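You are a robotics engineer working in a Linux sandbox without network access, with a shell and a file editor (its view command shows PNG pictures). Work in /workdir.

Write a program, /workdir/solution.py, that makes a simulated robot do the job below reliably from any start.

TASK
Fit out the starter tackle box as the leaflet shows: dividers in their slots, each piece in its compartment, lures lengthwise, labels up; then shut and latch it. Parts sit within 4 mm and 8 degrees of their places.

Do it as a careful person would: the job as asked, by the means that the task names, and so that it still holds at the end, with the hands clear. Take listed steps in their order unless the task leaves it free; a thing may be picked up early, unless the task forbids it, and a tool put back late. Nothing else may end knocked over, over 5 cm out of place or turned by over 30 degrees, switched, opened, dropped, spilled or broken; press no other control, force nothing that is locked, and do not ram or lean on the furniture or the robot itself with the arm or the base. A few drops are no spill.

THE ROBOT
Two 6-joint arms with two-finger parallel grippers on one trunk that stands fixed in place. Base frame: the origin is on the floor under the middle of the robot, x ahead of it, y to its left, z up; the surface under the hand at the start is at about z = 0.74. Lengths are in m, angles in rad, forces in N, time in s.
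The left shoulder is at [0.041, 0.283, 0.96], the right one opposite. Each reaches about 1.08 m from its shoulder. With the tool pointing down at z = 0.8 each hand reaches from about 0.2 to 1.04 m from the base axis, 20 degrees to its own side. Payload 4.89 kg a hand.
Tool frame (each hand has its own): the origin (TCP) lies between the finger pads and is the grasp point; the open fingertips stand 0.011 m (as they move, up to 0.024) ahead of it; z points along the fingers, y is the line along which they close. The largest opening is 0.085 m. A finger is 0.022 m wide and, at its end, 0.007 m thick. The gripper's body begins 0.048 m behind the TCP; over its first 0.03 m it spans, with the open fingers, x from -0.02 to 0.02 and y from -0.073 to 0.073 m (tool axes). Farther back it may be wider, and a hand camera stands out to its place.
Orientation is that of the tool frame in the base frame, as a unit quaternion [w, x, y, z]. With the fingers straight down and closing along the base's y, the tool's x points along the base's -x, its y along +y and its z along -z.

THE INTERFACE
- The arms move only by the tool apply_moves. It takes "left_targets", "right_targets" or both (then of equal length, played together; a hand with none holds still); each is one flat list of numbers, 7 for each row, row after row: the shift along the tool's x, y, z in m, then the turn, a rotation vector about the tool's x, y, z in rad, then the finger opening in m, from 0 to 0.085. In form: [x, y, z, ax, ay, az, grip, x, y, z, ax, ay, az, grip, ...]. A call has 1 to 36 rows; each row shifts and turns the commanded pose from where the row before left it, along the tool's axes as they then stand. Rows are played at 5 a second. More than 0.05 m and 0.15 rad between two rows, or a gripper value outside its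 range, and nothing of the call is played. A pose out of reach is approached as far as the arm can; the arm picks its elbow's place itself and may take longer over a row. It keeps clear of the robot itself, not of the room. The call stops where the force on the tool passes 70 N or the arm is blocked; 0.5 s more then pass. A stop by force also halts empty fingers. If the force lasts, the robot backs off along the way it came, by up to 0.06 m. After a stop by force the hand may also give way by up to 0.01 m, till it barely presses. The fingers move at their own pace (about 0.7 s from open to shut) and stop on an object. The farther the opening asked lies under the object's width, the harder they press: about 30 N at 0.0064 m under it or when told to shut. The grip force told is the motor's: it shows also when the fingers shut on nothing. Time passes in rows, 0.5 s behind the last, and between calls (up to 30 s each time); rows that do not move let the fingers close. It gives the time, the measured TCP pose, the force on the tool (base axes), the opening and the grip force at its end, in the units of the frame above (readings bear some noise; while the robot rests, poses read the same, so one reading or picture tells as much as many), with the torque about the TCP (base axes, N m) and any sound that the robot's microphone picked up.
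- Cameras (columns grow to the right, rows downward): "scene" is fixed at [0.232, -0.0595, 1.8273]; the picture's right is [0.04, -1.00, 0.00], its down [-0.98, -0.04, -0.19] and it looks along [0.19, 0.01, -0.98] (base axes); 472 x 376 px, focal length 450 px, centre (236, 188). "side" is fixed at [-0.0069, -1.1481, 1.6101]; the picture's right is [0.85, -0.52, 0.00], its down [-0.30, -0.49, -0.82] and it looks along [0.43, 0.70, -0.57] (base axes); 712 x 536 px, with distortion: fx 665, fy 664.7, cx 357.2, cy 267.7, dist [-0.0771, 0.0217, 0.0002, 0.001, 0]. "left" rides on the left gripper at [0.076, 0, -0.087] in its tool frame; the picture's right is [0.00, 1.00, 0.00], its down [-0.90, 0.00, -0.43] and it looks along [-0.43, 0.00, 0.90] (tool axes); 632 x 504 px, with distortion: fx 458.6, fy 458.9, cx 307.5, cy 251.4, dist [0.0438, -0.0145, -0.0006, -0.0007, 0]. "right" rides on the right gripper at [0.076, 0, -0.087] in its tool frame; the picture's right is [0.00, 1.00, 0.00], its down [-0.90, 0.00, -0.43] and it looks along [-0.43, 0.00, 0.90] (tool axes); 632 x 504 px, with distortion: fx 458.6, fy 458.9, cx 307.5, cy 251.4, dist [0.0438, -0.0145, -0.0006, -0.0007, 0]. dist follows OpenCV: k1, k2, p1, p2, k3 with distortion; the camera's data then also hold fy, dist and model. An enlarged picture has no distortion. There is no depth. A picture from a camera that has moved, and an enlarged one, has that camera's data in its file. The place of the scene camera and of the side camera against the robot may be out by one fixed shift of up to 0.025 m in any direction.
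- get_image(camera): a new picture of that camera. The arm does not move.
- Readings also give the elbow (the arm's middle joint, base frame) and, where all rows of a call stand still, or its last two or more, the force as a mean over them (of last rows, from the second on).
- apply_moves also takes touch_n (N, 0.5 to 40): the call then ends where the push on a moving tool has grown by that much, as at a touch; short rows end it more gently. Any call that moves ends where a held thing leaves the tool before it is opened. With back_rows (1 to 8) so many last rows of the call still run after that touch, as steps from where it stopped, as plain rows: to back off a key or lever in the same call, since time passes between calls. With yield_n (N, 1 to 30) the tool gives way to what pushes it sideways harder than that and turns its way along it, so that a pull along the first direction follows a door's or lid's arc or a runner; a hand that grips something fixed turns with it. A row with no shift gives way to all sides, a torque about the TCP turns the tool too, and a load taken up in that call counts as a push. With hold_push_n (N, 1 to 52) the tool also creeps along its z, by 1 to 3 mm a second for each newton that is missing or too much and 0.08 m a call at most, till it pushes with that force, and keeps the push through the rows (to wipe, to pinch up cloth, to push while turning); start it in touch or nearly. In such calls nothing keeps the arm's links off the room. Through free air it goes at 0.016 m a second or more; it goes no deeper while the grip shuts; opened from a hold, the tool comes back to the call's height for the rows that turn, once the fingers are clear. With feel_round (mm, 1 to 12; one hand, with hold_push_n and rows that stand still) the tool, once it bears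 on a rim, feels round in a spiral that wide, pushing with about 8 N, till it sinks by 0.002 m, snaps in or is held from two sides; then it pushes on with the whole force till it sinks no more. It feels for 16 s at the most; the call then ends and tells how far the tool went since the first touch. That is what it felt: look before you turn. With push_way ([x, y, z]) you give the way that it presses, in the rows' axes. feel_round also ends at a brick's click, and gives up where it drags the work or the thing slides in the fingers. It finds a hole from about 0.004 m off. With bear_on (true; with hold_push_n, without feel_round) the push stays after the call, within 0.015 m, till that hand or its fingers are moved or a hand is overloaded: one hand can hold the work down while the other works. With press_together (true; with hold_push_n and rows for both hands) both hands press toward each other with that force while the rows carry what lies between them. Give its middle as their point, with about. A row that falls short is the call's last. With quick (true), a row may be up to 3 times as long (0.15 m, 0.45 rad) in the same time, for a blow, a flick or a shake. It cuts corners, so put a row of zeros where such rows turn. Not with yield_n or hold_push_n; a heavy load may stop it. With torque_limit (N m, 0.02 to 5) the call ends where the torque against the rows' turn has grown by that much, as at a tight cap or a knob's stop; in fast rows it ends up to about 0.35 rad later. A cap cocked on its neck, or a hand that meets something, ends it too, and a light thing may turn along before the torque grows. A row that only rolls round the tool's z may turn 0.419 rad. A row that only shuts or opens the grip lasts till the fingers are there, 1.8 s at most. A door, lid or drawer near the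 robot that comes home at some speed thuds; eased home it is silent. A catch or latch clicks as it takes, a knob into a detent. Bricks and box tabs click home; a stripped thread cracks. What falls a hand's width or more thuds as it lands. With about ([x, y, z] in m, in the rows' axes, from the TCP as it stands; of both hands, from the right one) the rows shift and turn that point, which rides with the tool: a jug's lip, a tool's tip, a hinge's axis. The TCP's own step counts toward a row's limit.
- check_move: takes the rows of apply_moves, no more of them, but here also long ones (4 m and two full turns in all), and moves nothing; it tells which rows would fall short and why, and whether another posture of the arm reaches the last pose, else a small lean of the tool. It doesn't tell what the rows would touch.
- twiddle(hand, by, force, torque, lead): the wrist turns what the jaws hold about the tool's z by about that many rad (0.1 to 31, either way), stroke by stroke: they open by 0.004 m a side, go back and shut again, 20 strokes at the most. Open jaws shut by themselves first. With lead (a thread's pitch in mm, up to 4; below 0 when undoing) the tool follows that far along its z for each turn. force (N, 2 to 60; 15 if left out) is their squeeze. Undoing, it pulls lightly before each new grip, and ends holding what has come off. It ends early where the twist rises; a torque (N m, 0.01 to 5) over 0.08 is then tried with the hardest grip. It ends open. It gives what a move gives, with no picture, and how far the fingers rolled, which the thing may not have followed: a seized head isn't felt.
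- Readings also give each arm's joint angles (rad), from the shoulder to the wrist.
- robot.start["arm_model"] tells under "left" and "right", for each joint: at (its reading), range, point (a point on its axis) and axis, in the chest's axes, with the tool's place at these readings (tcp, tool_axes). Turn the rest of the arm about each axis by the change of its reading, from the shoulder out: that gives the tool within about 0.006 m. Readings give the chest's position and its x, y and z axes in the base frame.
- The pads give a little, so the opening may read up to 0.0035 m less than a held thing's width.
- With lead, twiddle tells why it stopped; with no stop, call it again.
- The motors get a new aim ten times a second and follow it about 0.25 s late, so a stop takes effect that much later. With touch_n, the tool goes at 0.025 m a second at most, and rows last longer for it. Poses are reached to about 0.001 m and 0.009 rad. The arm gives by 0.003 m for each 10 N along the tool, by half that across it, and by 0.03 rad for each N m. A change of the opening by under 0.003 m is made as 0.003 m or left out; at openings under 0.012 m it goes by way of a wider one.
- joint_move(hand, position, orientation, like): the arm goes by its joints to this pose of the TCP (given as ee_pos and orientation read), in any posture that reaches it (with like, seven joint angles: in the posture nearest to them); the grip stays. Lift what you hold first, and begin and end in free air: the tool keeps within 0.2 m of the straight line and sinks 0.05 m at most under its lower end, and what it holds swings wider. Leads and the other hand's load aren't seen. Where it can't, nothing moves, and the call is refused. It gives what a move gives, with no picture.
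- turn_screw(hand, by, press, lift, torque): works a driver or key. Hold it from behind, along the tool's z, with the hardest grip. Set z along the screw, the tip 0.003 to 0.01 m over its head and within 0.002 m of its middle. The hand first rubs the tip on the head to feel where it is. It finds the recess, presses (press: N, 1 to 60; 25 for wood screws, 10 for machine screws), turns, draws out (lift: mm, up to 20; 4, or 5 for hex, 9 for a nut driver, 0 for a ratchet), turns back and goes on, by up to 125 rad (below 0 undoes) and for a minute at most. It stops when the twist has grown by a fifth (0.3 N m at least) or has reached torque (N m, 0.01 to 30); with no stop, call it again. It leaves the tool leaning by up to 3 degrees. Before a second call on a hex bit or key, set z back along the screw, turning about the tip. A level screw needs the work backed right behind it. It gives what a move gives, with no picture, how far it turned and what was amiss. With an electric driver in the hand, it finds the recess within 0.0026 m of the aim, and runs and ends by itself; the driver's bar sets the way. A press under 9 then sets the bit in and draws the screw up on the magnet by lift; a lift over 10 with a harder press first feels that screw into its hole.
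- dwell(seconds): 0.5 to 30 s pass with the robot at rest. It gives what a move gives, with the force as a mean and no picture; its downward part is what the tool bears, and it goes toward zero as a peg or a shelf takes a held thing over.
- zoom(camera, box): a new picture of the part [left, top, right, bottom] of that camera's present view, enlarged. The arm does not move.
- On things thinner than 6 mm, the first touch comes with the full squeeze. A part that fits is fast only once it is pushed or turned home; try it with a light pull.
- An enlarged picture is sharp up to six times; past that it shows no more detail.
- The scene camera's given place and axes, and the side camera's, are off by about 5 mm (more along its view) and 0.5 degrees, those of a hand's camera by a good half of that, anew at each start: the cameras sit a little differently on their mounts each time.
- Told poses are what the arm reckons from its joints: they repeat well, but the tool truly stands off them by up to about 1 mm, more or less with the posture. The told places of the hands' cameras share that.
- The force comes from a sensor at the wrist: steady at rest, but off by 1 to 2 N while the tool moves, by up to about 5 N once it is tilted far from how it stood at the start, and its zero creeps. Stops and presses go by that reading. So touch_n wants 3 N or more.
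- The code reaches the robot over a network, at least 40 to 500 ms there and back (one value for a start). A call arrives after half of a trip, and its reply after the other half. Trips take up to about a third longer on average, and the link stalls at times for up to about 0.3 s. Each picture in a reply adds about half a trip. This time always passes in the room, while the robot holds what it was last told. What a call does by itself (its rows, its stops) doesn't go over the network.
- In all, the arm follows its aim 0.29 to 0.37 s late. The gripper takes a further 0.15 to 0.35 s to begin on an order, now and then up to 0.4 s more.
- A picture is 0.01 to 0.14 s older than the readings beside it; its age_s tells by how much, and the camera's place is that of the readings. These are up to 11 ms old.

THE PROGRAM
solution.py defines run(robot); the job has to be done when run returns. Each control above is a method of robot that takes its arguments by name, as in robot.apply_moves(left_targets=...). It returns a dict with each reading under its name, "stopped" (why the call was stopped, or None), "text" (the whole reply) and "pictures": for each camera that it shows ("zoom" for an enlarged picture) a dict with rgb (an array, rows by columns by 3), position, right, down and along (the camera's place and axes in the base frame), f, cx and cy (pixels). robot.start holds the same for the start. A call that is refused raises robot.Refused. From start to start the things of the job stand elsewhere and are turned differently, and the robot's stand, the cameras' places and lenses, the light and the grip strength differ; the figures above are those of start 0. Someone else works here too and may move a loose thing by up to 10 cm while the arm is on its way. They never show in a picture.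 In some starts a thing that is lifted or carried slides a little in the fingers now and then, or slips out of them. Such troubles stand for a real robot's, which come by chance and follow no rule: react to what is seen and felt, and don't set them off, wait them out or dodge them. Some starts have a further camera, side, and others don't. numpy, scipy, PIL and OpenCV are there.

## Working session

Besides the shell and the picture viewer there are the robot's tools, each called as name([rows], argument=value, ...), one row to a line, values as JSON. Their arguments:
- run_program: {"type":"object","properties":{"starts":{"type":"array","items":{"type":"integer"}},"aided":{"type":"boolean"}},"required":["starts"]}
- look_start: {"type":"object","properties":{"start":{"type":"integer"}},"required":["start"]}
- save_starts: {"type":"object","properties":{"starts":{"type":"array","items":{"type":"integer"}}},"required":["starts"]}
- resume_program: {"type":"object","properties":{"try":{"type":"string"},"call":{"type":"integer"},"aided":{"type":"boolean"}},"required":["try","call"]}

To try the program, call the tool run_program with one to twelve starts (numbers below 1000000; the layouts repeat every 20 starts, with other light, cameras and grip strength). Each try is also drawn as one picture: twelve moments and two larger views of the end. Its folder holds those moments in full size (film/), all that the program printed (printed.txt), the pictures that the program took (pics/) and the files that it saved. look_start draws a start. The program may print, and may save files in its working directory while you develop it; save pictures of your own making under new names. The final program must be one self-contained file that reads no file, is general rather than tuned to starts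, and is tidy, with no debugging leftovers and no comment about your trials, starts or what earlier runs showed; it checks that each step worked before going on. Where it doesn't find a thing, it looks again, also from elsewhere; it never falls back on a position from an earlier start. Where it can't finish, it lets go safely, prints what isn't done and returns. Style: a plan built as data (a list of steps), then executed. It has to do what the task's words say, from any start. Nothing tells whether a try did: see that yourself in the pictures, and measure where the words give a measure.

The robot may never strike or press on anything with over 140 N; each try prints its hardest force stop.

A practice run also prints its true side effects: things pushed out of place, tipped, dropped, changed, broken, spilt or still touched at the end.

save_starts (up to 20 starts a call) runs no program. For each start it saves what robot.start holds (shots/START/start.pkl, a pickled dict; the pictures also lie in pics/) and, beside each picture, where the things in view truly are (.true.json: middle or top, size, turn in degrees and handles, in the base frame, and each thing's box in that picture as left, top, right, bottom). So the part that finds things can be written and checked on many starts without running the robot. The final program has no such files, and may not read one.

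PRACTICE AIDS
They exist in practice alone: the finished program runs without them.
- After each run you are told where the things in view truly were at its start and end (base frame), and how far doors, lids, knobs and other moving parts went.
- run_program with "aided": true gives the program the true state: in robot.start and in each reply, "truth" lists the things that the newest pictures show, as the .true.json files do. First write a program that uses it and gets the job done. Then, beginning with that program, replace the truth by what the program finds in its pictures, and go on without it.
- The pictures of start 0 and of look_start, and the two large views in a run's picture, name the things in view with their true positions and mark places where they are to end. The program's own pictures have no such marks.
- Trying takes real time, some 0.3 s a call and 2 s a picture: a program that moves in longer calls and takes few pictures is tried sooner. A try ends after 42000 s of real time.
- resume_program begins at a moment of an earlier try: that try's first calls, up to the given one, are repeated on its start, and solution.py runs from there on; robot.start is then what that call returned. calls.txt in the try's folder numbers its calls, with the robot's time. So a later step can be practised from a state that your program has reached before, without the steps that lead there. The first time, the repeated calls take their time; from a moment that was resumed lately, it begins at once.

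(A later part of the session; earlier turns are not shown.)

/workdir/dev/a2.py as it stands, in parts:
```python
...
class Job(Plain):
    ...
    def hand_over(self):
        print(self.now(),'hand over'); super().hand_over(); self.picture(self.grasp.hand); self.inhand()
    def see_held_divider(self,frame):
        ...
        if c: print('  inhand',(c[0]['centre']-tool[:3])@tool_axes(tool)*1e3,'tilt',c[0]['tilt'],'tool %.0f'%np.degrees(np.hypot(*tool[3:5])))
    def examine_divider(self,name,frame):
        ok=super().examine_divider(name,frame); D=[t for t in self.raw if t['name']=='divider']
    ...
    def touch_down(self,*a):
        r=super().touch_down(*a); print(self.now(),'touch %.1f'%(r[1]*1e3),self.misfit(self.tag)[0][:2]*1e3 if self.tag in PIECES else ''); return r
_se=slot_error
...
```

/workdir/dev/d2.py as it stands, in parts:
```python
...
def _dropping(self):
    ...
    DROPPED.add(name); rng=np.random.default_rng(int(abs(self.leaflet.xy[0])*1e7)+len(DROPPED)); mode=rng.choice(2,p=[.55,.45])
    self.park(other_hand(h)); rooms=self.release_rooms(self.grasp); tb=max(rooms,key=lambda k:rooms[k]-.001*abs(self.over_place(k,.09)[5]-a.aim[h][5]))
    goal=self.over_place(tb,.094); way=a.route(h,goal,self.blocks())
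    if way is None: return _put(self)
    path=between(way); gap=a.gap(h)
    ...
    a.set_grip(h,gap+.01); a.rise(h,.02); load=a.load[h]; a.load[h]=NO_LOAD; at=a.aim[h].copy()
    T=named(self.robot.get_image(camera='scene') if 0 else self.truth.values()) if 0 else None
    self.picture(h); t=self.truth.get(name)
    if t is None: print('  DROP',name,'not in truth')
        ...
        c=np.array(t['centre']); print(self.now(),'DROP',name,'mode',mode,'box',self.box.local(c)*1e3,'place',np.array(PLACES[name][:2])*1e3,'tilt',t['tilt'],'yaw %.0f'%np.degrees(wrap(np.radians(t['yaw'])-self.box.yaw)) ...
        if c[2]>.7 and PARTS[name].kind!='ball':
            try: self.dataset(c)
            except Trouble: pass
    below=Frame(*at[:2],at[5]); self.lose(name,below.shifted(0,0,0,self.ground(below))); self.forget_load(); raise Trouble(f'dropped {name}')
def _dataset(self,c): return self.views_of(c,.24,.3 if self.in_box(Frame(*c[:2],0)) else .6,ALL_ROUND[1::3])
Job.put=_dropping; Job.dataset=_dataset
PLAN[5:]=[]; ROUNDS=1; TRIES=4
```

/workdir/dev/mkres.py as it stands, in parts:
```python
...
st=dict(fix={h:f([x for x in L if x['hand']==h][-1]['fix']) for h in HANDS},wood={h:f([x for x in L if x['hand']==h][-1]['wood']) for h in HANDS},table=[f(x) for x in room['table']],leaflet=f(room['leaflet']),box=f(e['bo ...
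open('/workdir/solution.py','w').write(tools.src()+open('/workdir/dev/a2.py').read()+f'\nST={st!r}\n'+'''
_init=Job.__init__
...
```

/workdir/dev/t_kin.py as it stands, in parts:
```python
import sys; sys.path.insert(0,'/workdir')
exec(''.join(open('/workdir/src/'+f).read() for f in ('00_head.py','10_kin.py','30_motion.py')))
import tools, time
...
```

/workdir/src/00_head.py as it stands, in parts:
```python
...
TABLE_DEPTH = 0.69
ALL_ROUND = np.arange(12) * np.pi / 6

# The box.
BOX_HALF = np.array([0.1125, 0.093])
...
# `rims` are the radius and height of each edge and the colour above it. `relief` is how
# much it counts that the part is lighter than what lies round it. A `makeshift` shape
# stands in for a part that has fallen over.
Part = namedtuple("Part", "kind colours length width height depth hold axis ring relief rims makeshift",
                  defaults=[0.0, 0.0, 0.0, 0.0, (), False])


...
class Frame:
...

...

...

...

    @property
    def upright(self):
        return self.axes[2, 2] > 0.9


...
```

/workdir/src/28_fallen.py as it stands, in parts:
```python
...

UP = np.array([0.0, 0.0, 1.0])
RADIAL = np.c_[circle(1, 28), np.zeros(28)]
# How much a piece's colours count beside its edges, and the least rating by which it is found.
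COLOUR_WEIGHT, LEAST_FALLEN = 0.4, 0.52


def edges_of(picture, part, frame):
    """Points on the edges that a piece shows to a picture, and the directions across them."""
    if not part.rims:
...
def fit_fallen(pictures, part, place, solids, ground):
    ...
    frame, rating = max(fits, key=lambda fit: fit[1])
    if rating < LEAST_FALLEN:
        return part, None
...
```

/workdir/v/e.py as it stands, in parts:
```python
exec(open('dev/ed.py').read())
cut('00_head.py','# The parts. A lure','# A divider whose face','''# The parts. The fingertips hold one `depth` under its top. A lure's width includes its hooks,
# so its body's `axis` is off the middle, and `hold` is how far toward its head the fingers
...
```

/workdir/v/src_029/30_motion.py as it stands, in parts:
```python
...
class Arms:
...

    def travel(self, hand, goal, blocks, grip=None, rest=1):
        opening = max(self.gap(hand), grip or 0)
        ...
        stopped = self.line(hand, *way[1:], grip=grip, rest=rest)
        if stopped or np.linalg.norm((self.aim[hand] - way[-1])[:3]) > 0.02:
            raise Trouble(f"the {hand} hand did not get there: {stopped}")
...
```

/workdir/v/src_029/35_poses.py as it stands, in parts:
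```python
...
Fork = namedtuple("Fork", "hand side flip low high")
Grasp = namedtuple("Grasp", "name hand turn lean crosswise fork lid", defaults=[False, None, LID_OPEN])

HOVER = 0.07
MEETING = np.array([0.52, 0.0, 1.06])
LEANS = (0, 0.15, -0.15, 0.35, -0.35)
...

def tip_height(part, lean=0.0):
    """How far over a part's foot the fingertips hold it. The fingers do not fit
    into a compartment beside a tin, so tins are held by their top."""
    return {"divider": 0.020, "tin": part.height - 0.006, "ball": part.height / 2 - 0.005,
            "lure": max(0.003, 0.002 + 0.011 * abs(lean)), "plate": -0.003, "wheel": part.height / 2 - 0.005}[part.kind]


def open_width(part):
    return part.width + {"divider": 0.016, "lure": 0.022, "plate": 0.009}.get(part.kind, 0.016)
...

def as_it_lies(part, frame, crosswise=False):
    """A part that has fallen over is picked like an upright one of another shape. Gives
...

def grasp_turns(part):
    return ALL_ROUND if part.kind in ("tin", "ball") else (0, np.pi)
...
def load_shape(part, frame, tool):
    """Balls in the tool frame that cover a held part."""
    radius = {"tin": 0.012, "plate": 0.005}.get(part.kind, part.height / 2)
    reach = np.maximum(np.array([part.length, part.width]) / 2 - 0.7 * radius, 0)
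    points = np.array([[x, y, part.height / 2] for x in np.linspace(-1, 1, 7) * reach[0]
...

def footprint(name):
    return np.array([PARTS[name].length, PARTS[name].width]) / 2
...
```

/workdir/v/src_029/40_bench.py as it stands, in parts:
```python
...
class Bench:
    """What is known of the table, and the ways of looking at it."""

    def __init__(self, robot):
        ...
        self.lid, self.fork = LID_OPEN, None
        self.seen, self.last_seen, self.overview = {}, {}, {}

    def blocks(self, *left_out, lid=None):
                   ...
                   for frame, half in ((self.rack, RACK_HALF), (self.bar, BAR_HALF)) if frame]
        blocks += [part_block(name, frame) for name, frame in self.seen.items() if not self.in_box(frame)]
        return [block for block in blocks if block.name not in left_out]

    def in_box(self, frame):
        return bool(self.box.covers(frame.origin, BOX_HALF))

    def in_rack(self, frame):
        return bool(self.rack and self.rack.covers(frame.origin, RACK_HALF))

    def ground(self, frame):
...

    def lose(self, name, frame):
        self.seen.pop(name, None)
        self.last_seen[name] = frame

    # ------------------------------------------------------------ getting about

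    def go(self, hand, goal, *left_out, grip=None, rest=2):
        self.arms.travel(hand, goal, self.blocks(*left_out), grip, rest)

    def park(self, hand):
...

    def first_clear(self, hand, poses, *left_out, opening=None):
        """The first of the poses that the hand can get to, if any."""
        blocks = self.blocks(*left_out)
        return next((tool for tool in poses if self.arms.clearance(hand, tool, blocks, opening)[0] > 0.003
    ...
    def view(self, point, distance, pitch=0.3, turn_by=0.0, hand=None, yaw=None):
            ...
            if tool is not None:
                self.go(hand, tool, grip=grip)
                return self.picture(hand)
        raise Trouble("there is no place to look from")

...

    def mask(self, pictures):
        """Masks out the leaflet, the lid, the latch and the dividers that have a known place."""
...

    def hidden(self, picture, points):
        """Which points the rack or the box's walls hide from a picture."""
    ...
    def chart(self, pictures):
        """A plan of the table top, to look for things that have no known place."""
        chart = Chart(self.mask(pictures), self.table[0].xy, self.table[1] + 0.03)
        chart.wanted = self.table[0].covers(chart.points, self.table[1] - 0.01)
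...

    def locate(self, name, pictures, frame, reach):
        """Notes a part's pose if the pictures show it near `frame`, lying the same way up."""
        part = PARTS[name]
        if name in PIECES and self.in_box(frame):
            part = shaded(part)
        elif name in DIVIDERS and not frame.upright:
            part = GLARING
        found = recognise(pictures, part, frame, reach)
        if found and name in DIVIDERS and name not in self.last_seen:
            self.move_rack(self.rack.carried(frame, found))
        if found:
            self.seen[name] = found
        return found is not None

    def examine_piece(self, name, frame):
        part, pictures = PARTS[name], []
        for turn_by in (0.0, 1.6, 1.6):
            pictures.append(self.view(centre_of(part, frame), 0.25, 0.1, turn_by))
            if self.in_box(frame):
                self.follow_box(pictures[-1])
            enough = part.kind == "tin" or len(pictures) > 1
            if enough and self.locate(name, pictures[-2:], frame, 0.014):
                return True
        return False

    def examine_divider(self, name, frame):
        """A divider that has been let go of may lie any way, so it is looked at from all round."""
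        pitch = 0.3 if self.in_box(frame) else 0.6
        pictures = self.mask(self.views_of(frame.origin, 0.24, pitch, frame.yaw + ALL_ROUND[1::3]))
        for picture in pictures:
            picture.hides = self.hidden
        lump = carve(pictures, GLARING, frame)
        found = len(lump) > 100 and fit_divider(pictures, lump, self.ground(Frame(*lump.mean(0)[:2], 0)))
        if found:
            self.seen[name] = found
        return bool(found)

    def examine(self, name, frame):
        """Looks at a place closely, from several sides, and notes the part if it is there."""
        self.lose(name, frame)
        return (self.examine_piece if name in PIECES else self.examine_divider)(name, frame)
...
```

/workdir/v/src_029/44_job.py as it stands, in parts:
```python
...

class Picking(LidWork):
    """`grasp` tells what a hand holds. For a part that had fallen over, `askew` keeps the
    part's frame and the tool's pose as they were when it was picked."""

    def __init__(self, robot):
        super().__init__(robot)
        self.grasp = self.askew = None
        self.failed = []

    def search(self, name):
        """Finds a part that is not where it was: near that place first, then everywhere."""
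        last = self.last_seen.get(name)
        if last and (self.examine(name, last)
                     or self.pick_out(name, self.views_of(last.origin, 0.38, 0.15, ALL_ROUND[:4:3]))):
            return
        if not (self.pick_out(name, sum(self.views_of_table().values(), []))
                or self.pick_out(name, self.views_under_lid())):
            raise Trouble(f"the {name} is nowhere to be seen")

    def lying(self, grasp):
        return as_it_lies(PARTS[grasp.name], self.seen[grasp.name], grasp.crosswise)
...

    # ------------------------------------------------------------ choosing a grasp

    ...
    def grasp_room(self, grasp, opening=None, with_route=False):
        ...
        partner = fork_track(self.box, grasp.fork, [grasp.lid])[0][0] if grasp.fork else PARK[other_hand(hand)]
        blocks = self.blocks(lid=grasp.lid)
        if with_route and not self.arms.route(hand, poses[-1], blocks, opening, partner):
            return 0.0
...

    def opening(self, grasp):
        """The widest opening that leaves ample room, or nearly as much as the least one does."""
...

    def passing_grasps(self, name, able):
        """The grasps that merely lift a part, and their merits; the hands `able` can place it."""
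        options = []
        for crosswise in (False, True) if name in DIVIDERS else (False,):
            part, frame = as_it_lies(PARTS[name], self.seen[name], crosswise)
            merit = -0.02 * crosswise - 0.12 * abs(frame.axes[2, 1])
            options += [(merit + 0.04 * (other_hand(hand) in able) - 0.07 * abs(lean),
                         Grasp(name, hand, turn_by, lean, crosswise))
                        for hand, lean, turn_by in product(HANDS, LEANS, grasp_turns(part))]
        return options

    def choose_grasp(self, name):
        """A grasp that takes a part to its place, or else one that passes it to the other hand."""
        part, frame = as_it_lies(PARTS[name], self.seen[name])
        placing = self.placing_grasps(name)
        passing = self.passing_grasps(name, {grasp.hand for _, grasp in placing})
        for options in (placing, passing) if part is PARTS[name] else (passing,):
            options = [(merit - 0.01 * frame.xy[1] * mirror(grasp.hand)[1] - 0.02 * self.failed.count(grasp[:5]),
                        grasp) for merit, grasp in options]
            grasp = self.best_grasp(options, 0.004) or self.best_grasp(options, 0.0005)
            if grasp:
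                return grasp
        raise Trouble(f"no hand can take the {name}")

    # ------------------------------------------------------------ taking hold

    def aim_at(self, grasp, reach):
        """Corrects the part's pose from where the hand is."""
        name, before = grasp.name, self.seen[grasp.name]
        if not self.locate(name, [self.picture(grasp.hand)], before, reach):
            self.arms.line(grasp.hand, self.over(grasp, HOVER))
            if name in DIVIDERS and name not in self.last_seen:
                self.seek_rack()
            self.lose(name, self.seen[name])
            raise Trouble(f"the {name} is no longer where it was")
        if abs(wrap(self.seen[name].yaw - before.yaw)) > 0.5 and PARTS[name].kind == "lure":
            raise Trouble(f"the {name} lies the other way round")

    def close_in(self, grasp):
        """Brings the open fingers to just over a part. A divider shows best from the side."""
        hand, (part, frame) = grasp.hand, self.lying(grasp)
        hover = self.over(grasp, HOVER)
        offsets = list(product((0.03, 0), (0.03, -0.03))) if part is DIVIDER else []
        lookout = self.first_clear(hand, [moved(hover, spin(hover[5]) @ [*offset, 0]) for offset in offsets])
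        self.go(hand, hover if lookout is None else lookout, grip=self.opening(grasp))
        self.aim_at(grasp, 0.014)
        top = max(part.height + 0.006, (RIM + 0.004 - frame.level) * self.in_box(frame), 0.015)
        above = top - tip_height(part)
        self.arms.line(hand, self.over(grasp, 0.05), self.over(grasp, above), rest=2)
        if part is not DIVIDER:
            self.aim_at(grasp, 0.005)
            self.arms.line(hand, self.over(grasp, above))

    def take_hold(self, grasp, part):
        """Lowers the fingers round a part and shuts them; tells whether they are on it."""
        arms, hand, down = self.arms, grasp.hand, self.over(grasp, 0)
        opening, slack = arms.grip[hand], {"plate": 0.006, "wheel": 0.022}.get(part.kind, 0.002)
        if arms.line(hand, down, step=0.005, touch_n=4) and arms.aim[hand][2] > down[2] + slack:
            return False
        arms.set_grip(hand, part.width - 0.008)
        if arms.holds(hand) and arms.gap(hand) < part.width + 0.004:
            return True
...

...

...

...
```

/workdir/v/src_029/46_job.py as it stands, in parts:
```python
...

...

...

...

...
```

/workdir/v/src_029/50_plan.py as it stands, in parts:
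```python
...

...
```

```bash
cd /workdir; cat > /tmp/e1.py <<'EOF'
exec(open('/workdir/dev/ed.py').read())
sub('00_head.py','''# much it counts that the part is lighter than what lies round it. A `makeshift` shape
# stands in for a part that has fallen over.
Part = namedtuple("Part", "kind colours length width height depth hold axis ring relief rims makeshift",
                  defaults=[0.0, 0.0, 0.0, 0.0, (), False])
''','''# much it counts that the part is lighter than what lies round it. A shape with a `remedy`
# stands in for a part that has fallen over, and tells what is done once that is picked.
Part = namedtuple("Part", "kind colours length width height depth hold axis ring relief rims remedy",
                  defaults=[0.0, 0.0, 0.0, 0.0, (), None])
HAND_OVER, SET_ASIDE = "hand over", "set aside"
''')
sub('00_head.py','''ALL_ROUND = np.arange(12) * np.pi / 6
''','''ALL_ROUND = np.arange(12) * np.pi / 6
UP = np.array([0.0, 0.0, 1.0])
''')
sub('00_head.py','''    @property
    def upright(self):
        return self.axes[2, 2] > 0.9
''','''    @property
    def upright(self):
        return self.axes[2, 2] > 0.98
''')
sub('28_fallen.py','''UP = np.array([0.0, 0.0, 1.0])
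RADIAL''','RADIAL')
sub('28_fallen.py','''# How much a piece's colours count beside its edges, and the least rating by which it is found.
COLOUR_WEIGHT, LEAST_FALLEN = 0.4, 0.52
''','''# How much a piece's colours count beside its edges, and the least rating by which it is
# found; plain colours are the most easily mistaken.
COLOUR_WEIGHT = 0.4
LEAST_FALLEN = {"pink": 0.33, "blue": 0.52, "green": 0.52, "purple": 0.52, "red": 0.52,
                "yellow": 0.6, "dark": 0.6, "white": 0.72}
''')
sub('28_fallen.py','rating < LEAST_FALLEN:','rating < LEAST_FALLEN[part.colours[0]]:')
sub('35_poses.py','''"name hand turn lean crosswise fork lid", defaults=[False, None, LID_OPEN])''','''"name hand turn lean way fork lid", defaults=[0, None, LID_OPEN])''')
cut('35_poses.py','def tip_height','def open_width','''def tip_height(part, lean=0.0):
    """How far over a part's foot the fingertips hold it."""
    height = part.height - part.depth
    return max(height, 0.002 + 0.011 * abs(lean)) if part.kind == "lure" else height


''')
cut('35_poses.py','def as_it_lies','def grasp_turns','''def ways_to_hold(part, frame):
    """The shapes by which a part can be picked, each with its frame, the best first. A part
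    that has fallen over is picked like an upright one of another shape."""
    def stand_in(kind, axes, remedy, depth=part.depth):
        length, width, height = abs(axes.T @ frame.axes) @ [part.length, part.width, part.height]
        shape = part._replace(kind=kind, length=length, width=width, height=height, depth=depth, remedy=remedy)
        return shape, frame_about(shape, centre_of(part, frame), axes)

    def pinch(along, width):
        shape = part._replace(kind="pinch", width=width, hold=0.0, remedy=SET_ASIDE)
        return shape, frame_about(shape, frame.world([along, part.axis, part.height / 2]), spin(frame.yaw))

    x, y, z = frame.axes.T
    if part.kind == "lure":
        pinches = [pinch(part.length / 2 - 0.014, 0.021), pinch(0.0, 0.034), pinch(-0.02, 0.034)]
        return [(part, frame)] * frame.upright + pinches
    if part.kind == "divider" and y[2] > 0.5:
        return [stand_in("plate", np.c_[z, x, y], HAND_OVER, 0.005), stand_in("plate", np.c_[x, -z, y], SET_ASIDE, 0.005)]
    if part.kind != "tin" or frame.upright:
        return [(part, frame)]
    if abs(z[2]) < 0.7:
        return [stand_in("wheel", np.c_[y, z, x], HAND_OVER, depth) for depth in (0.012, 0.0055)]
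    return [stand_in("tin", frame.axes, SET_ASIDE) if z[2] > 0 else stand_in("tin", np.c_[-x, y, -z], HAND_OVER)]


''')
sub('35_poses.py','''    radius = {"tin": 0.012, "plate": 0.005}.get(part.kind, part.height / 2)
''','''    radius = 0.012 if part.kind == "tin" else part.height / 2
''')
sub('35_poses.py','''def footprint(name):''','''def summit(part, frame):
    """The middle of what is highest on a part."""
    points = frame.world(surface(part))
    top = points[:, 2].max()
    return np.r_[points[points[:, 2] > top - 0.002, :2].mean(0), top]


def footprint(name):''')

# ---- bench
sub('40_bench.py','''    """What is known of the table, and the ways of looking at it."""
''','''    """What is known of the table, and the ways of looking at it. Parts that are `fallen`
    may lie any way up. Dividers are `seated` once they have been felt to be home."""
''')
sub('40_bench.py','''        self.seen, self.last_seen, self.overview = {}, {}, {}
''','''        self.parts, self.seen, self.last_seen, self.overview = dict(PARTS), {}, {}, {}
        self.fallen, self.seated = set(), set()
''')
sub('40_bench.py','''        blocks += [part_block(name, frame) for name, frame in self.seen.items() if not self.in_box(frame)]
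        return [block for block in blocks if block.name not in left_out]
''','''        blocks += [part_block(name, frame) for name, frame in self.seen.items()
                   if name in self.fallen or not self.in_box(frame)]
        return [block for block in blocks if block.name not in left_out]

    def solids(self, *left_out, lid=None):
        """The same, with the box open: its walls and what is in it."""
        inside = [part_block(name, frame) for name, frame in self.seen.items() if name not in left_out]
        return self.blocks("box", *left_out, *self.seen, lid=lid) + wall_blocks(self.box) + inside
''')
sub('40_bench.py','''    def lose(self, name, frame):
        self.seen.pop(name, None)
        self.last_seen[name] = frame
''','''    def lose(self, name, frame, fallen=False):
        self.seen.pop(name, None)
        self.last_seen[name] = frame
        if fallen:
            self.fallen.add(name)
''')
sub('40_bench.py','''    def go(self, hand, goal, *left_out, grip=None, rest=2):
        self.arms.travel(hand, goal, self.blocks(*left_out), grip, rest)
''','''    def go(self, hand, goal, grip=None, rest=2, near=0.02):
        self.arms.travel(hand, goal, self.blocks(), grip, rest, near)
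''')
sub('40_bench.py','''    def first_clear(self, hand, poses, *left_out, opening=None):
        """The first of the poses that the hand can get to, if any."""
        blocks = self.blocks(*left_out)''','''    def first_clear(self, hand, poses, opening=None):
        """The first of the poses that the hand can get to, if any."""
        blocks = self.blocks()''')
sub('40_bench.py','''                self.go(hand, tool, grip=grip)
                return self.picture(hand)
        raise Trouble("there is no place''','''                self.go(hand, tool, grip=grip, near=0.1)
                return self.picture(hand)
        raise Trouble("there is no place''')
sub('30_motion.py','''    def travel(self, hand, goal, blocks, grip=None, rest=1):''','''    def travel(self, hand, goal, blocks, grip, rest, near):''')
sub('30_motion.py','''way[-1])[:3]) > 0.02:''','''way[-1])[:3]) > near:''')
cut('40_bench.py','    def mask(self','    def hidden','''    def mask(self, pictures, *names):
        """Masks out the leaflet, the lid and the things named."""
        for picture, block in product(pictures, self.solids()):
            if block.name in ("leaflet", "lid", *names):
                picture.cover(block, 0.003 if block.name in DIVIDERS else 0.006)
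        return pictures

''')
sub('40_bench.py','Chart(self.mask(pictures), self','Chart(self.mask(pictures, "latch", *DIVIDERS), self')
cut('40_bench.py','    def locate(self',None,'''    def locate(self, name, pictures, frame, reach):
        """Notes a part's pose if the pictures show it upright near `frame`."""
        part = self.parts[name]
        found = recognise(pictures, shaded(part) if name in PIECES and self.in_box(frame) else part, frame, reach)
        if found and name in DIVIDERS and name not in self.last_seen:
            self.move_rack(self.rack.carried(frame, found))
        if found:
            self.seen[name] = found
        return found is not None

    def examine_upright(self, name, frame):
        part, pictures = self.parts[name], []
        for turn_by in (0.0, 1.6, 1.6):
            pictures.append(self.view(centre_of(part, frame), 0.25, 0.1, turn_by))
            if self.in_box(frame) and not self.follow_box(pictures[-1]):
                self.look_at_box()
            enough = part.kind == "tin" or len(pictures) > 1
            if enough and self.locate(name, pictures[-2:], frame, 0.014):
                return True
        return False

    def examine_all_round(self, name, frame):
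        if self.in_box(frame):
            self.look_at_box()
        pictures = self.views_of(frame.origin, 0.24, 0.3 if self.in_box(frame) else 0.6, frame.yaw + ALL_ROUND[1::3])
        for picture in pictures:
            picture.hides = self.hidden
        if name in PIECES:
            solids = self.solids("leaflet", "lid", "latch")
            self.parts[name], found = fit_fallen(self.mask(pictures), self.parts[name], frame, solids, self.ground)
        else:
            lump = carve(self.mask(pictures, "latch", *DIVIDERS), GLARING, frame)
            found = len(lump) > 100 and fit_divider(pictures, lump, self.ground(Frame(*lump.mean(0)[:2], 0)))
        if found:
            self.seen[name] = found
        return bool(found)

    def examine(self, name, frame):
        """Looks closely at a place from several sides, and notes the part if it is there."""
        frame = Frame(*frame.xy, frame.yaw, self.ground(frame))
        if name in DIVIDERS or name in self.fallen:
            return self.examine_all_round(name, frame)
        return self.examine_upright(name, frame)

    def pick_out(self, name, pictures):
        """Examines the likeliest places for a part in the pictures until it is found."""
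        chart, looks = self.chart(pictures), [PARTS[name]]
        if name in self.fallen and PARTS[name].kind == "tin":
            looks += [PARTS[name]._replace(colours=(colour,)) for colour in ("white", "dark")]
        for _ in range(3):
            frame, score = max((find_part(chart, look) for look in looks), key=lambda match: match[1])
            if score < 0.25:
                break
            if self.examine(name, frame):
                return True
            chart.rule_out(frame, footprint(name) + 0.008)
        return False

    def search(self, name):
        """Finds a part that is not where it was: near that place first, then everywhere."""
        last = self.last_seen.get(name)
        halves = [self.box.shifted(u, 0) for u in (-0.055, 0.055)] * (name in self.fallen and name in PIECES)
        if last:
            near = [last] + [half for half in halves if np.linalg.norm(half.xy - last.xy) < 0.2]
            if any(self.examine(name, frame) for frame in near):
                return
            if self.pick_out(name, self.views_of(last.origin, 0.38, 0.15, ALL_ROUND[:4:3])):
                return
        if not (self.pick_out(name, sum(self.views_of_table().values(), []))
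                or self.pick_out(name, self.views_under_lid())):
            self.fallen.add(name)
            raise Trouble(f"the {name} is nowhere to be seen")
''')

# ---- picking
cut('44_job.py','class Picking','    # ------------------------------------------------------------ choosing a grasp','''class Picking(LidWork):
    """`grasp` tells what a hand holds, and `load` how that was picked. `misses` lists the
    grasps that have failed on parts as they lie now."""

    def __init__(self, robot):
        super().__init__(robot)
        self.grasp = self.load = None
        self.misses = []

    def ways(self, name):
        return ways_to_hold(self.parts[name], self.seen[name])

    def over(self, grasp, rise):
        """A pose on the way out from a grasp: straight off the part first, then straight up."""
        shape, frame = self.ways(grasp.name)[grasp.way]
        off = rise if shape.kind == "divider" else min(rise, shape.depth + 0.004)
        tool = grasp_pose(shape, frame, grasp.turn, grasp.lean)
        return unwound(grasp.hand, moved(tool, off * frame.axes[:, 2] + (rise - off) * UP))

''')
cut('44_job.py','        blocks = self.blocks(lid=grasp.lid)\n','    def opening(self','''        if with_route and not self.arms.route(hand, poses[-1], self.blocks(lid=grasp.lid), opening, partner):
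            return -1.0
        # Beside a wall of the box the fingers may pass more closely.
        if self.box.covers(frame.origin, BOX_HALF + 0.01):
            return 0.002 + self.room(hand, poses, self.solids(name, "table", lid=grasp.lid), opening, partner)
        left_out = name, "table", "rack" if self.in_rack(frame) else None
        return self.room(hand, poses, self.blocks(*left_out, lid=grasp.lid), opening, partner)

    def openings(self, grasp):
        """Openings for the way down to a part, from the usual one to the least."""
        shape, frame = self.ways(grasp.name)[grasp.way]
        return np.linspace(open_width(shape), shape.width + (0.004 if self.in_box(frame) else 0.008), 4)

''')
cut('44_job.py','    def passing_grasps','    # ------------------------------------------------------------ taking hold','''    def passing_grasps(self, name, able):
        """The grasps that merely lift a part, and their merits; the hands `able` can place it."""
        options = []
        for way, (shape, frame) in enumerate(self.ways(name)):
            merit = -0.02 * way - 0.12 * abs(frame.axes[2, 1])
            for hand, lean, turn_by in product(HANDS, LEANS, grasp_turns(shape)):
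                placer = hand if shape.remedy == SET_ASIDE else other_hand(hand)
                options.append((merit + 0.04 * (placer in able) - 0.07 * abs(lean), Grasp(name, hand, turn_by, lean, way)))
        return options

    def choose_grasp(self, name, least_rooms):
        """A grasp that takes a part to its place, or else one that only lifts it; else None."""
        shape, frame = self.ways(name)[0]
        placing = self.placing_grasps(name)
        passing = self.passing_grasps(name, {grasp.hand for _, grasp in placing})
        for options, least_room in product((passing,) if shape.remedy else (placing, passing), least_rooms):
            options = [(merit - 0.01 * frame.xy[1] * mirror(grasp.hand)[1] - 0.02 * self.misses.count(grasp[:5]), grasp)
                       for merit, grasp in options]
            grasp = self.best_grasp(options, least_room)
            if grasp:
                return grasp
        return None

''')
cut('44_job.py','    def aim_at','    # ------------------------------------------------------------ turning a fallen part up','''    def aim_at(self, grasp, reach):
        """Corrects the pose of an upright part from where the hand is."""
        name, before = grasp.name, self.seen[grasp.name]
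        if not before.upright:
            return
        if not self.locate(name, [self.picture(grasp.hand)], before, reach) and name not in self.fallen:
            self.arms.line(grasp.hand, self.over(grasp, HOVER))
            if name in DIVIDERS and name not in self.last_seen:
                self.seek_rack()
            self.lose(name, self.seen[name])
            raise Trouble(f"the {name} is no longer where it was")
        if abs(wrap(self.seen[name].yaw - before.yaw)) > 0.5 and PARTS[name].kind == "lure":
            raise Trouble(f"the {name} lies the other way round")

    def close_in(self, grasp):
        """Brings the open fingers to just over a part. A divider shows best from the side."""
        hand, (shape, frame) = grasp.hand, self.ways(grasp.name)[grasp.way]
        hover = self.over(grasp, HOVER)
        offsets = product((0.03, 0), (0.03, -0.03)) if shape.kind == "divider" else ()
        lookout = self.first_clear(hand, [moved(hover, spin(hover[5]) @ [*offset, 0]) for offset in offsets])
        self.go(hand, hover if lookout is None else lookout, grip=self.opening(grasp))
        self.aim_at(grasp, 0.014)
        top = max(shape.height + 0.006, (RIM + 0.004 - frame.level) * self.in_box(frame), 0.015)
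        above = top - tip_height(shape)
        self.arms.line(hand, self.over(grasp, 0.05), self.over(grasp, above), rest=2)
        if shape.kind != "divider":
            self.aim_at(grasp, 0.005)
            self.arms.line(hand, self.over(grasp, above))

    def take_hold(self, grasp, shape):
        """Lowers the fingers round a part and shuts them; tells whether they are on it."""
        arms, hand, down = self.arms, grasp.hand, self.over(grasp, 0)
        opening, slack = arms.grip[hand], 0.006 if shape.kind in ("plate", "wheel", "pinch") else 0.002
        stopped = arms.line(hand, self.over(grasp, shape.depth + 0.004), down, step=0.005, touch_n=4)
        if stopped and arms.aim[hand][2] > down[2] + slack:
            return False
        arms.set_grip(hand, 0.004 if shape.kind == "pinch" else shape.width - 0.008)
        if arms.holds(hand) and arms.gap(hand) < shape.width + 0.004:
            return True
        arms.set_grip(hand, opening)
        return False

    def pick(self, grasp):
        arms, name, hand = self.arms, grasp.name, grasp.hand
        if grasp.fork:
            self.hold_lid(grasp.lid, grasp.fork)
        self.park(other_hand(hand))
        self.close_in(grasp)
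        (shape, _), frame = self.ways(name)[grasp.way], self.seen[name]
        off, lifted, hover = (self.over(grasp, rise) for rise in (shape.depth + 0.004, 0.025, HOVER))
        held, tool = self.take_hold(grasp, shape), arms.measured(hand)
        if held and not arms.line(hand, off, lifted, step=0.008):
            arms.line(hand, hover, step=0.02, rest=1)
        self.unseat(frame)
        if held and arms.holds(hand):
            self.lose(name, frame)
            self.take_load(grasp, Load(shape, frame, tool))
            self.lay_lid_back()
            return
        arms.line(hand, hover, step=0.012)
        if shape.remedy or not held:
            self.misses.append(grasp[:5])
        # A divider that slips in the rack most likely stands there still.
        in_slot = held and name in DIVIDERS and frame.upright and self.in_rack(frame)
        self.lose(name, frame, fallen=not in_slot)
        if in_slot:
            self.seen[name] = frame
        raise Trouble(f"the {name} has not come along" if held else f"the fingers missed the {name}")

    def unseat(self, frame):
        """Dividers beside which the fingers have been have to be checked again."""
        self.seated -= {name for name in DIVIDERS if np.linalg.norm(self.place(name).xy - frame.xy) < 0.06}

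    def forget_misses(self, name):
        self.misses = [miss for miss in self.misses if miss[0] != name]

    def take_load(self, grasp, load):
        self.grasp, self.load = grasp, load
        self.arms.load[grasp.hand] = load_shape(PARTS[grasp.name], load.frame, load.tool)

    def forget_load(self):
        self.arms.load[self.grasp.hand] = NO_LOAD
        self.forget_misses(self.grasp.name)
        self.grasp = self.load = None

    def check_load(self):
        """Notes it if the part is no longer between the fingers."""
        if self.grasp and not self.arms.holds(self.grasp.hand):
            name, hand = self.grasp[:2]
            below = Frame(*self.arms.aim[hand][:2], self.arms.aim[hand][5])
            self.lose(name, below.shifted(0, 0, 0, self.ground(below)), fallen=True)
            self.forget_load()
            raise Trouble(f"the {name} has slipped out")

    def free_spots(self):
        """Places on the table that are well clear of everything, from its middle outward."""
        points = self.table[0].world(grid(*self.table[1] - 0.07, 0.03, 0.02)).reshape(-1, 3)
        points = points[gap_to_blocks(points[:, None], self.blocks("table")) > 0.075]
        return sorted(points[:, :2], key=lambda point: np.hypot(point[0] - 0.5, point[1]))[:60]

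    def set_aside(self):
        """Sets the held part down on a free spot, and sees how it has come to lie."""
        (name, hand, turn_by, lean), shape = self.grasp[:4], self.load.shape
        for spot, yaw in product(self.free_spots(), ALL_ROUND[::3]):
            frame = Frame(*spot, yaw)
            above, down = stacked(unwound(hand, grasp_pose(shape, frame, turn_by, lean)), 0.06, 0)
            if self.first_clear(hand, [above]) is not None:
                self.go(hand, above)
                self.check_load()
                self.arms.line(hand, down, step=0.005, touch_n=4)
                self.arms.set_grip(hand, release_width(shape))
                self.forget_load()
                self.arms.rise(hand, 0.05, step=0.012)
                self.fallen.discard(name)
                self.lose(name, frame, fallen=bool(shape.remedy))
                self.examine(name, frame)
                return
        raise Trouble(f"there is no free spot for the {name}")

''')
sub('44_job.py','give = carried(self.askew[1], self.askew[0], frame)','give = carried(self.load.tool, self.load.frame, frame)')
cut('44_job.py','''        """The other hand takes the held part by its top."""''','        grasp, frame, give, take = meeting','''        """The other hand takes the held part by its top, if the hands can meet."""
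        arms, (name, giver) = self.arms, self.grasp[:2]
        arms.load[giver] = NO_LOAD
        meeting = self.choose_meeting()
        if meeting is None:
            return
''')
sub('44_job.py','''        self.grasp, self.askew, arms.load[taker] = grasp, None, load_shape(part, frame, take)
''','''        # A tin is not held exactly enough now to go straight into its compartment.
        self.take_load(grasp, Load(part if name in DIVIDERS else part._replace(remedy=SET_ASIDE), frame, take))
''')
sub('35_poses.py','''
HOVER = 0.07''','''Load = namedtuple("Load", "shape frame tool")

HOVER = 0.07''')

# ---- putting
sub('46_job.py','''            self.failed.append(name)
            if self.failed.count(name) % 2 == 0:
                self.set_aside()
''','''            self.misses.append((name, "put"))
            if self.misses.count((name, "put")) > 1:
                self.set_aside()
''')
sub('46_job.py','''        self.seen[name] = self.place(name)
        arms.rise(hand, max(''','''        self.fallen.discard(name)
        self.seen[name] = self.place(name)
        arms.rise(hand, max(''')
cut('46_job.py','    def touch_down','    def press_divider','''    def touch_down(self, name, points, yaws, opening, shift=(0, 0, 0)):
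        """Lowers the fingers onto a part till they touch, at the first of the points from which
        they can go on by `shift`. Gives the hand, and how far over the point it stopped."""
        blocks = self.solids(name, "table")
        for hand in self.free_hands(points[0]):
            self.park(other_hand(hand))
            for lean, point in product(LEANS, points):
                tools = [unwound(hand, fingertip_pose(point, yaw, lean)) for yaw in yaws]
                for tool in sorted(tools, key=lambda tool: abs(tool[5] - self.arms.aim[hand][5])):
                    above = moved(tool, [0, 0, max(TABLE + RIM - point[2], 0) + 0.015])
                    if (self.room(hand, np.array([above, tool, moved(tool, shift)]), blocks, opening) > 0.002
                            and self.first_clear(hand, [above], opening=opening) is not None):
                        self.arms.set_grip(hand, opening)
                        self.go(hand, above, rest=1)
                        if not self.arms.line(hand, moved(tool, [0, 0, 0.003]), step=0.004, touch_n=3):
                            self.arms.line(hand, moved(tool, [0, 0, -0.005]), step=0.001, touch_n=3)
                        return hand, (self.arms.measured(hand) - tool)[2]
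        raise Trouble(f"no fingertip can get onto the {name}")

''')
sub('46_job.py','self.touch_down(beside, place','self.touch_down(name, [beside], place')
cut('46_job.py','        picture = self.check_box(self.free_hands','    # ------------------------------------------------------------ carrying out a step','''        if name in self.seated:
            return
        picture = self.check_box(self.free_hands(self.box.origin)[0], 0.009)
        if slot_error(picture, self.place(name)) > 0.002 or not self.press_divider(name):
            self.lose(name, self.place(name), fallen=True)
            raise Trouble(f"the {name} does not stand in its slot")
        self.seated.add(name)

    def misfit(self, name):
        """The shift that would bring a part to its place, and the turn that lays a lure lengthwise."""
        frame, place = self.seen[name], self.place(name)
        return np.r_[place.xy - frame.xy, 0], wrap(2 * (place.yaw - frame.yaw)) / 2 * (PARTS[name].kind == "lure")

    def near_place(self, name):
        frame, reach = self.seen[name], 0.024 if name in PIECES else 0.0025
        down = frame.level < (0.01 if name in PIECES else RIM / 2)
        return frame.upright and down and np.linalg.norm(self.misfit(name)[0]) < reach

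    def drag(self, name, shift, turn_by):
        """Draws a part along with the fingertips. A ball rolls half as far as they go, and
        soon out from under them."""
        arms, part, frame = self.arms, self.parts[name], self.seen[name]
        top, way = summit(part, frame), shift / np.linalg.norm(shift)
        if part.kind == "ball":
            shift = 1.7 * way * min(np.linalg.norm(shift), 0.008)
        else:
            shift = shift + (spin(turn_by) - np.eye(3)) @ (top - centre_of(part, frame))
        points = [top + ahead * way for ahead in (0.002, 0.005, 0.008)]
        hand, _ = self.touch_down(name, points, self.box.yaw + ALL_ROUND[::3], 0.002, shift)
        pressed = moved(arms.aim[hand], [0, 0, -0.0012])
        arms.line(hand, pressed, pressed + np.r_[shift, 0, 0, turn_by], step=0.001, swing=0.03)
        arms.rise(hand, 0.01, step=0.003)
        arms.rise(hand, 0.04)

    def make_room(self, name):
        """Draws a part away from what is close round it; tells whether there was any room to gain."""
        part, frame, blocks = self.parts[name], self.seen[name], self.solids(name, "table")
        turning = part.kind in ("lure", "divider")

        def crowding(change):
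            points = changed(part, frame, np.r_[change[:2], 0, 0, 0, change[2] * turning]).world(surface(part))
            gaps = np.array([gap_to_blocks(points, [block]) for block in blocks])
            off_table = abs(self.table[0].local(points.mean(0))[:2]) - self.table[1] + 0.06
            return np.r_[np.exp(-gaps / 0.02), 50 * np.maximum(off_table, 0), change * [4, 4, 0.1]]

        change = least_squares(crowding, np.zeros(3), x_scale=[0.01, 0.01, 0.2], diff_step=1e-4).x
        if np.linalg.norm(change * [1, 1, 0.03]) < 0.003:
            return False
        self.drag(name, np.r_[change[:2], 0], change[2])
        self.unseat(frame)
        self.forget_misses(name)
        self.lose(name, frame, fallen=True)
        return True

    def take_up(self, name):
        """Picks a part, making room round it if the fingers need that."""
        stubborn = sum(miss[0] == name for miss in self.misses) > 1
        grasp = None if stubborn else self.choose_grasp(name, (0.004, 0.0005))
        movable = name in PIECES or not self.seen[name].upright
        if grasp is None and movable and self.make_room(name):
            raise Trouble(f"the {name} had to be drawn clear")
        grasp = grasp or self.choose_grasp(name, (0.0005, -0.004))
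        if grasp is None:
            raise Trouble(f"no hand can take the {name}")
        self.pick(grasp)

    def check_piece(self, name):
        """Looks at a piece in its compartment, and brings it to the middle."""
        self.fallen.discard(name)
        for _ in range(4):
            self.lose(name, self.seen[name])
            if not (self.examine(name, self.last_seen[name]) and self.near_place(name)):
                self.lose(name, self.place(name), fallen=True)
                break
            shift, turn_by = self.misfit(name)
            if np.linalg.norm(shift) < 0.003 and abs(turn_by) < 0.1:
                return
            grasp = self.best_grasp(self.placing_grasps(name), 0.002) if PARTS[name].kind == "ball" else None
            if grasp:
                self.pick(grasp)
                self.put()
            else:
                self.drag(name, shift, turn_by)
                self.unseat(self.place(name))
            self.seen[name] = self.place(name)
        raise Trouble(f"the {name} does not sit in its place")

    def stow(self, name):
        """Takes a part from wherever it is to its place."""
        if self.grasp is None:
            if name not in self.seen:
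                self.search(name)
            if not self.near_place(name):
                self.take_up(name)
        if self.grasp and self.load.shape.remedy == HAND_OVER:
            self.hand_over()
        if self.grasp and self.load.shape.remedy:
            self.set_aside()
            raise Trouble(f"the {name} has to be taken up anew")
        if self.grasp:
            self.put()
        (self.check_piece if name in PIECES else self.check_divider)(name)

''')
sub('50_plan.py','TRIES, ROUNDS = 6, 2','TRIES, ROUNDS = 9, 2')
sub('50_plan.py','''    # Stowing a piece that is in its place only checks it once more.
    [Step("stow", (name,)) for name in PLACES if name in PIECES],''','''    # Stowing a part that is in its place only checks it once more.
    [Step("stow", (name,)) for name in reversed(PLACES)],''')
EOF
python3 /tmp/e1.py && cat src/*.py > /tmp/s.py && python3 -m pyflakes /tmp/s.py 2>&1 | head; grep -n "upright" src/*.py | grep -v upright_block | cut -c1-150; python3 -c "exec(open('/tmp/s.py').read())"
```

```text
python3.13: No module named pyflakes
src/00_head.py:155:    def upright(self):
src/26_close.py:145:def fit_upright(pictures, part, frame, reach):
src/26_close.py:160:    frame, rating = fit_upright(pictures, part, frame, reach)
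src/30_motion.py:112:        def upright(tool):
src/30_motion.py:124:            ways.append([start, a, at(upright(a), z), at(upright(b), z), b, goal])
src/35_poses.py:37:    that has fallen over is picked like an upright one of another shape."""
src/35_poses.py:50:        return [(part, frame)] * frame.upright + pinches
src/35_poses.py:53:    if part.kind != "tin" or frame.upright:
src/35_poses.py:148:    """Poses in which the shut fingers roll the latch's flap from open to upright."""
src/40_bench.py:185:                    frame, _ = fit_upright(showing, part, frame, 0.012)
src/40_bench.py:269:        """Notes a part's pose if the pictures show it upright near `frame`."""
src/40_bench.py:278:    def examine_upright(self, name, frame):
src/40_bench.py:310:        return self.examine_upright(name, frame)
src/44_job.py:113:        """Corrects the pose of an upright part from where the hand is."""
src/44_job.py:115:        if not before.upright:
src/44_job.py:175:        in_slot = held and name in DIVIDERS and frame.upright and self.in_rack(frame)
src/46_job.py:113:        return frame.upright and down and np.linalg.norm(self.misfit(name)[0]) < reach
src/46_job.py:155:        movable = name in PIECES or not self.seen[name].upright
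```

```bash
cd /workdir; cat > /tmp/e2.py <<'EOF'
exec(open('/workdir/dev/ed.py').read())
sub('46_job.py',', diff_step=1e-4','')
sub('46_job.py','shift / np.linalg.norm(shift)\n','shift / (np.linalg.norm(shift) + 1e-9)\n')
sub('44_job.py','''        arms.load[giver] = NO_LOAD
        meeting''','''        arms.load[giver] = NO_LOAD
        self.load = self.load._replace(shape=self.load.shape._replace(remedy=SET_ASIDE))
        meeting''')
sub('44_job.py','''self.grasp[:4], self.load.shape
''','''self.grasp[:4], self.load.shape
        self.park(other_hand(hand))
''')
A='/workdir/dev/a2.py'
cut(A,'    def examine_divider','    def locate','''    def examine_all_round(self,name,frame):
        ok=super().examine_all_round(name,frame); D=[t for t in self.raw if t['name']=='divider'] if name in DIVIDERS else [self.truth[name]] if name in self.truth else []
        if ok and D:
            f=self.seen[name]; c=centre_of(PARTS[name],f); t=min(D,key=lambda t:np.linalg.norm(t['centre']-c)); e=(c-t['centre'])*1e3
            print(self.now(),'ALLERR' if np.linalg.norm(e)>4 else 'all',name,e,'tilt %.0f true %.0f'%(np.degrees(np.arccos(f.axes[2,2])),t['tilt']),'box',self.box.local(c)*1e3,self.ways(name)[0][0].kind)
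        else: print(self.now(),'MISS all',name,'at',self.box.local(frame.origin)*1e3,'true',[(self.box.local(t['centre'])*1e3,t['tilt']) for t in D if name in PIECES])
        return ok
    def pick(self,g):
        print(self.now(),'pick',g.hand,self.ways(g.name)[g.way][0].kind,g.way,'lean',g.lean,g.fork and round(np.degrees(g.lid)) or '','room %.1f'%(self.grasp_room(g)*1e3)); super().pick(g)
    def drag(self,name,shift,turn_by):
        print(self.now(),'drag',name,shift@self.box.axes*1e3,'%.0f'%np.degrees(turn_by)); super().drag(name,shift,turn_by)
    def set_aside(self):
        print(self.now(),'set aside'); super().set_aside()
''')
sub(A,"r[1]*1e3),self.misfit(self.tag)[0][:2]*1e3 if self.tag in PIECES else '')","r[1]*1e3))")
sub(A,"super().hand_over(); self.picture(self.grasp.hand); self.inhand()","super().hand_over(); self.picture(self.grasp.hand); self.inhand()")
D='/workdir/dev/d2.py'
sub(D,"tb=max(rooms,","tb=max(rooms or {0:0},") if 0 else None
sub(D,"rooms=self.release_rooms(self.grasp); tb","rooms=self.release_rooms(self.grasp)\n    if not rooms: DROPPED.discard(name); return _put(self)\n    tb")
cut(D,"        if c[2]>.7 and","    below=","")
sub(D,"self.ground(below)));","self.ground(below)),True);")
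cut(D,"def _dataset",None,"Job.put=_dropping\nPLAN[6:]=[]; ROUNDS=1\n")
sub(D,"    T=named(self.robot.get_image(camera='scene') if 0 else self.truth.values()) if 0 else None\n","")
sub('/workdir/dev/ev.py','MISS.*|','MISS \\w+ \\w+|ALLERR \\w+ \\w*|')
EOF
python3 /tmp/e2.py; cat dev/d2.py | tail -8 | cut -c1-200; cat dev/d1.py | cut -c1-250
cat > dev/lint.py <<'EOF'
import ast,glob,re,builtins,symtable
s=''.join(open(f).read() for f in sorted(glob.glob('/workdir/src/*.py'))); t=ast.parse(s)
defs=set()
for n in ast.walk(t):
    if isinstance(n,(ast.FunctionDef,ast.ClassDef)): defs.add(n.name)
for n in t.body:
    if isinstance(n,ast.Assign):
        for x in ast.walk(n):
            if isinstance(x,ast.Name) and isinstance(x.ctx,ast.Store): defs.add(x.id)
print('unused',[d for d in defs if len(re.findall(r'\b%s\b'%d,s))<2 and not d.startswith('__')])
g={}; exec(s,g)
def walk(tb):
    for y in tb.get_symbols():
        if y.is_global() and y.is_referenced() and y.get_name() not in g and not hasattr(builtins,y.get_name()): print('undefined',y.get_name(),tb.get_name())
        if tb.get_type()=='function' and y.is_local() and not y.is_referenced() and y.get_name() not in('_','self') and not any(y.get_name() in [z.get_name() for z in c.get_symbols()] for c in tb.get_children()): print('unused local',y.get_name(),tb.get_name())
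    for c in tb.get_children(): walk(c)
walk(symtable.symtable(s,'s','exec'))
attrs=set(re.findall(r'self\.(\w+)',s)); made=defs|{x.attr for x in ast.walk(t) if isinstance(x,ast.Attribute) and isinstance(x.ctx,ast.Store)}
print('no attr',attrs-made); print('long',[i+1 for i,l in enumerate(s.split('\n')) if len(l)>120],'lines',s.count('\n'))
EOF
python3 dev/lint.py
```

```text
    a.set_grip(h,gap+.01); a.rise(h,.02); load=a.load[h]; a.load[h]=NO_LOAD; at=a.aim[h].copy()
    self.picture(h); t=self.truth.get(name)
    if t is None: print('  DROP',name,'not in truth')
    else:
        c=np.array(t['centre']); print(self.now(),'DROP',name,'mode',mode,'box',self.box.local(c)*1e3,'place',np.array(PLACES[name][:2])*1e3,'tilt',t['tilt'],'yaw %.0f'%np.degrees(wrap(np.radians(t['y
    below=Frame(*at[:2],at[5]); self.lose(name,below.shifted(0,0,0,self.ground(below)),True); self.forget_load(); raise Trouble(f'dropped {name}')
Job.put=_dropping
PLAN[6:]=[]; ROUNDS=1


def _drop(self,name):
    rng=np.random.default_rng(int(abs(self.box.xy[0])*1e6)+int(name[-1])); g=self.choose_grasp(name); self.pick(g); a=self.arms; h=g.hand
    low=self.over_rack=a.aim[h].copy(); low[2]-=rng.uniform(.0,.05); low[:2]+=rng.uniform(-.004,.004,2); low[3:5]+=rng.uniform(-.15,.15,2)
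    a.line(h,low,rest=1); a.set_grip(h,.02); a.rise(h,.04); self.last_seen[name]=self.last_seen[name]; self.forget_load()
Job.drop=_drop
PLAN[3:]=[[Step(a,(n,)) for n in DIVIDERS for a in('drop','stow')]]; ROUNDS=1; TRIES=4
unused []
undefined number top
undefined hand top
undefined name top
unused local .0 genexpr
unused local knuckle hand_shape
unused local crank hand_shape
unused local balls gap_to_blocks
unused local box wall_blocks
unused local .0 genexpr
unused local half finger_outline
unused local tip finger_outline
unused local .0 genexpr
unused local search calibrate
unused local scales calibrate
unused local .0 genexpr
unused local .0 genexpr
unused local tint colour_step
unused local .0 genexpr
unused local rate fit_part
unused local reach fit_part
unused local part rating_of
unused local frame rating_of
unused local centre colour_share
unused local outline colour_share
unused local .0 genexpr
unused local place carve
unused local .0 genexpr
unused local .0 genexpr
unused local .0 genexpr
unused local centre skin_of
unused local outline skin_of
unused local sight skin_of
unused local .0 genexpr
unused local .0 genexpr
unused local first play
unused local .0 genexpr
unused local tool stacked
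unused local .0 genexpr
unused local box flap_track
unused local u flap_track
unused local quarter flap_track
unused local left_out blocks
unused local .0 genexpr
unused local .0 genexpr
unused local turn_by view
unused local .0 genexpr
unused local .0 genexpr
unused local point views_of
unused local distance views_of
unused local pitch views_of
unused local .0 genexpr
unused local .0 genexpr
unused local .0 genexpr
unused local .0 genexpr
unused local hand placing_grasps
unused local lean placing_grasps
unused local least_room best_grasp
unused local forks best_grasp
unused local frame choose_grasp
unused local .0 genexpr
unused local frame unseat
unused local name forget_misses
unused local lean touch_down
unused local .0 genexpr
unused local .0 genexpr
no attr set()
long [341, 1107, 1112, 1321, 1987] lines 2471
```

```bash
cd /workdir; sed -i '/unused local/d' dev/lint.py; sed -i "s/if y.is_global() and/if tb.get_name()!='top' and y.is_global() and/" dev/lint.py; cp -r src v/src_030; cat src/*.py dev/a2.py > solution.py; nproc
```

```text
2
```

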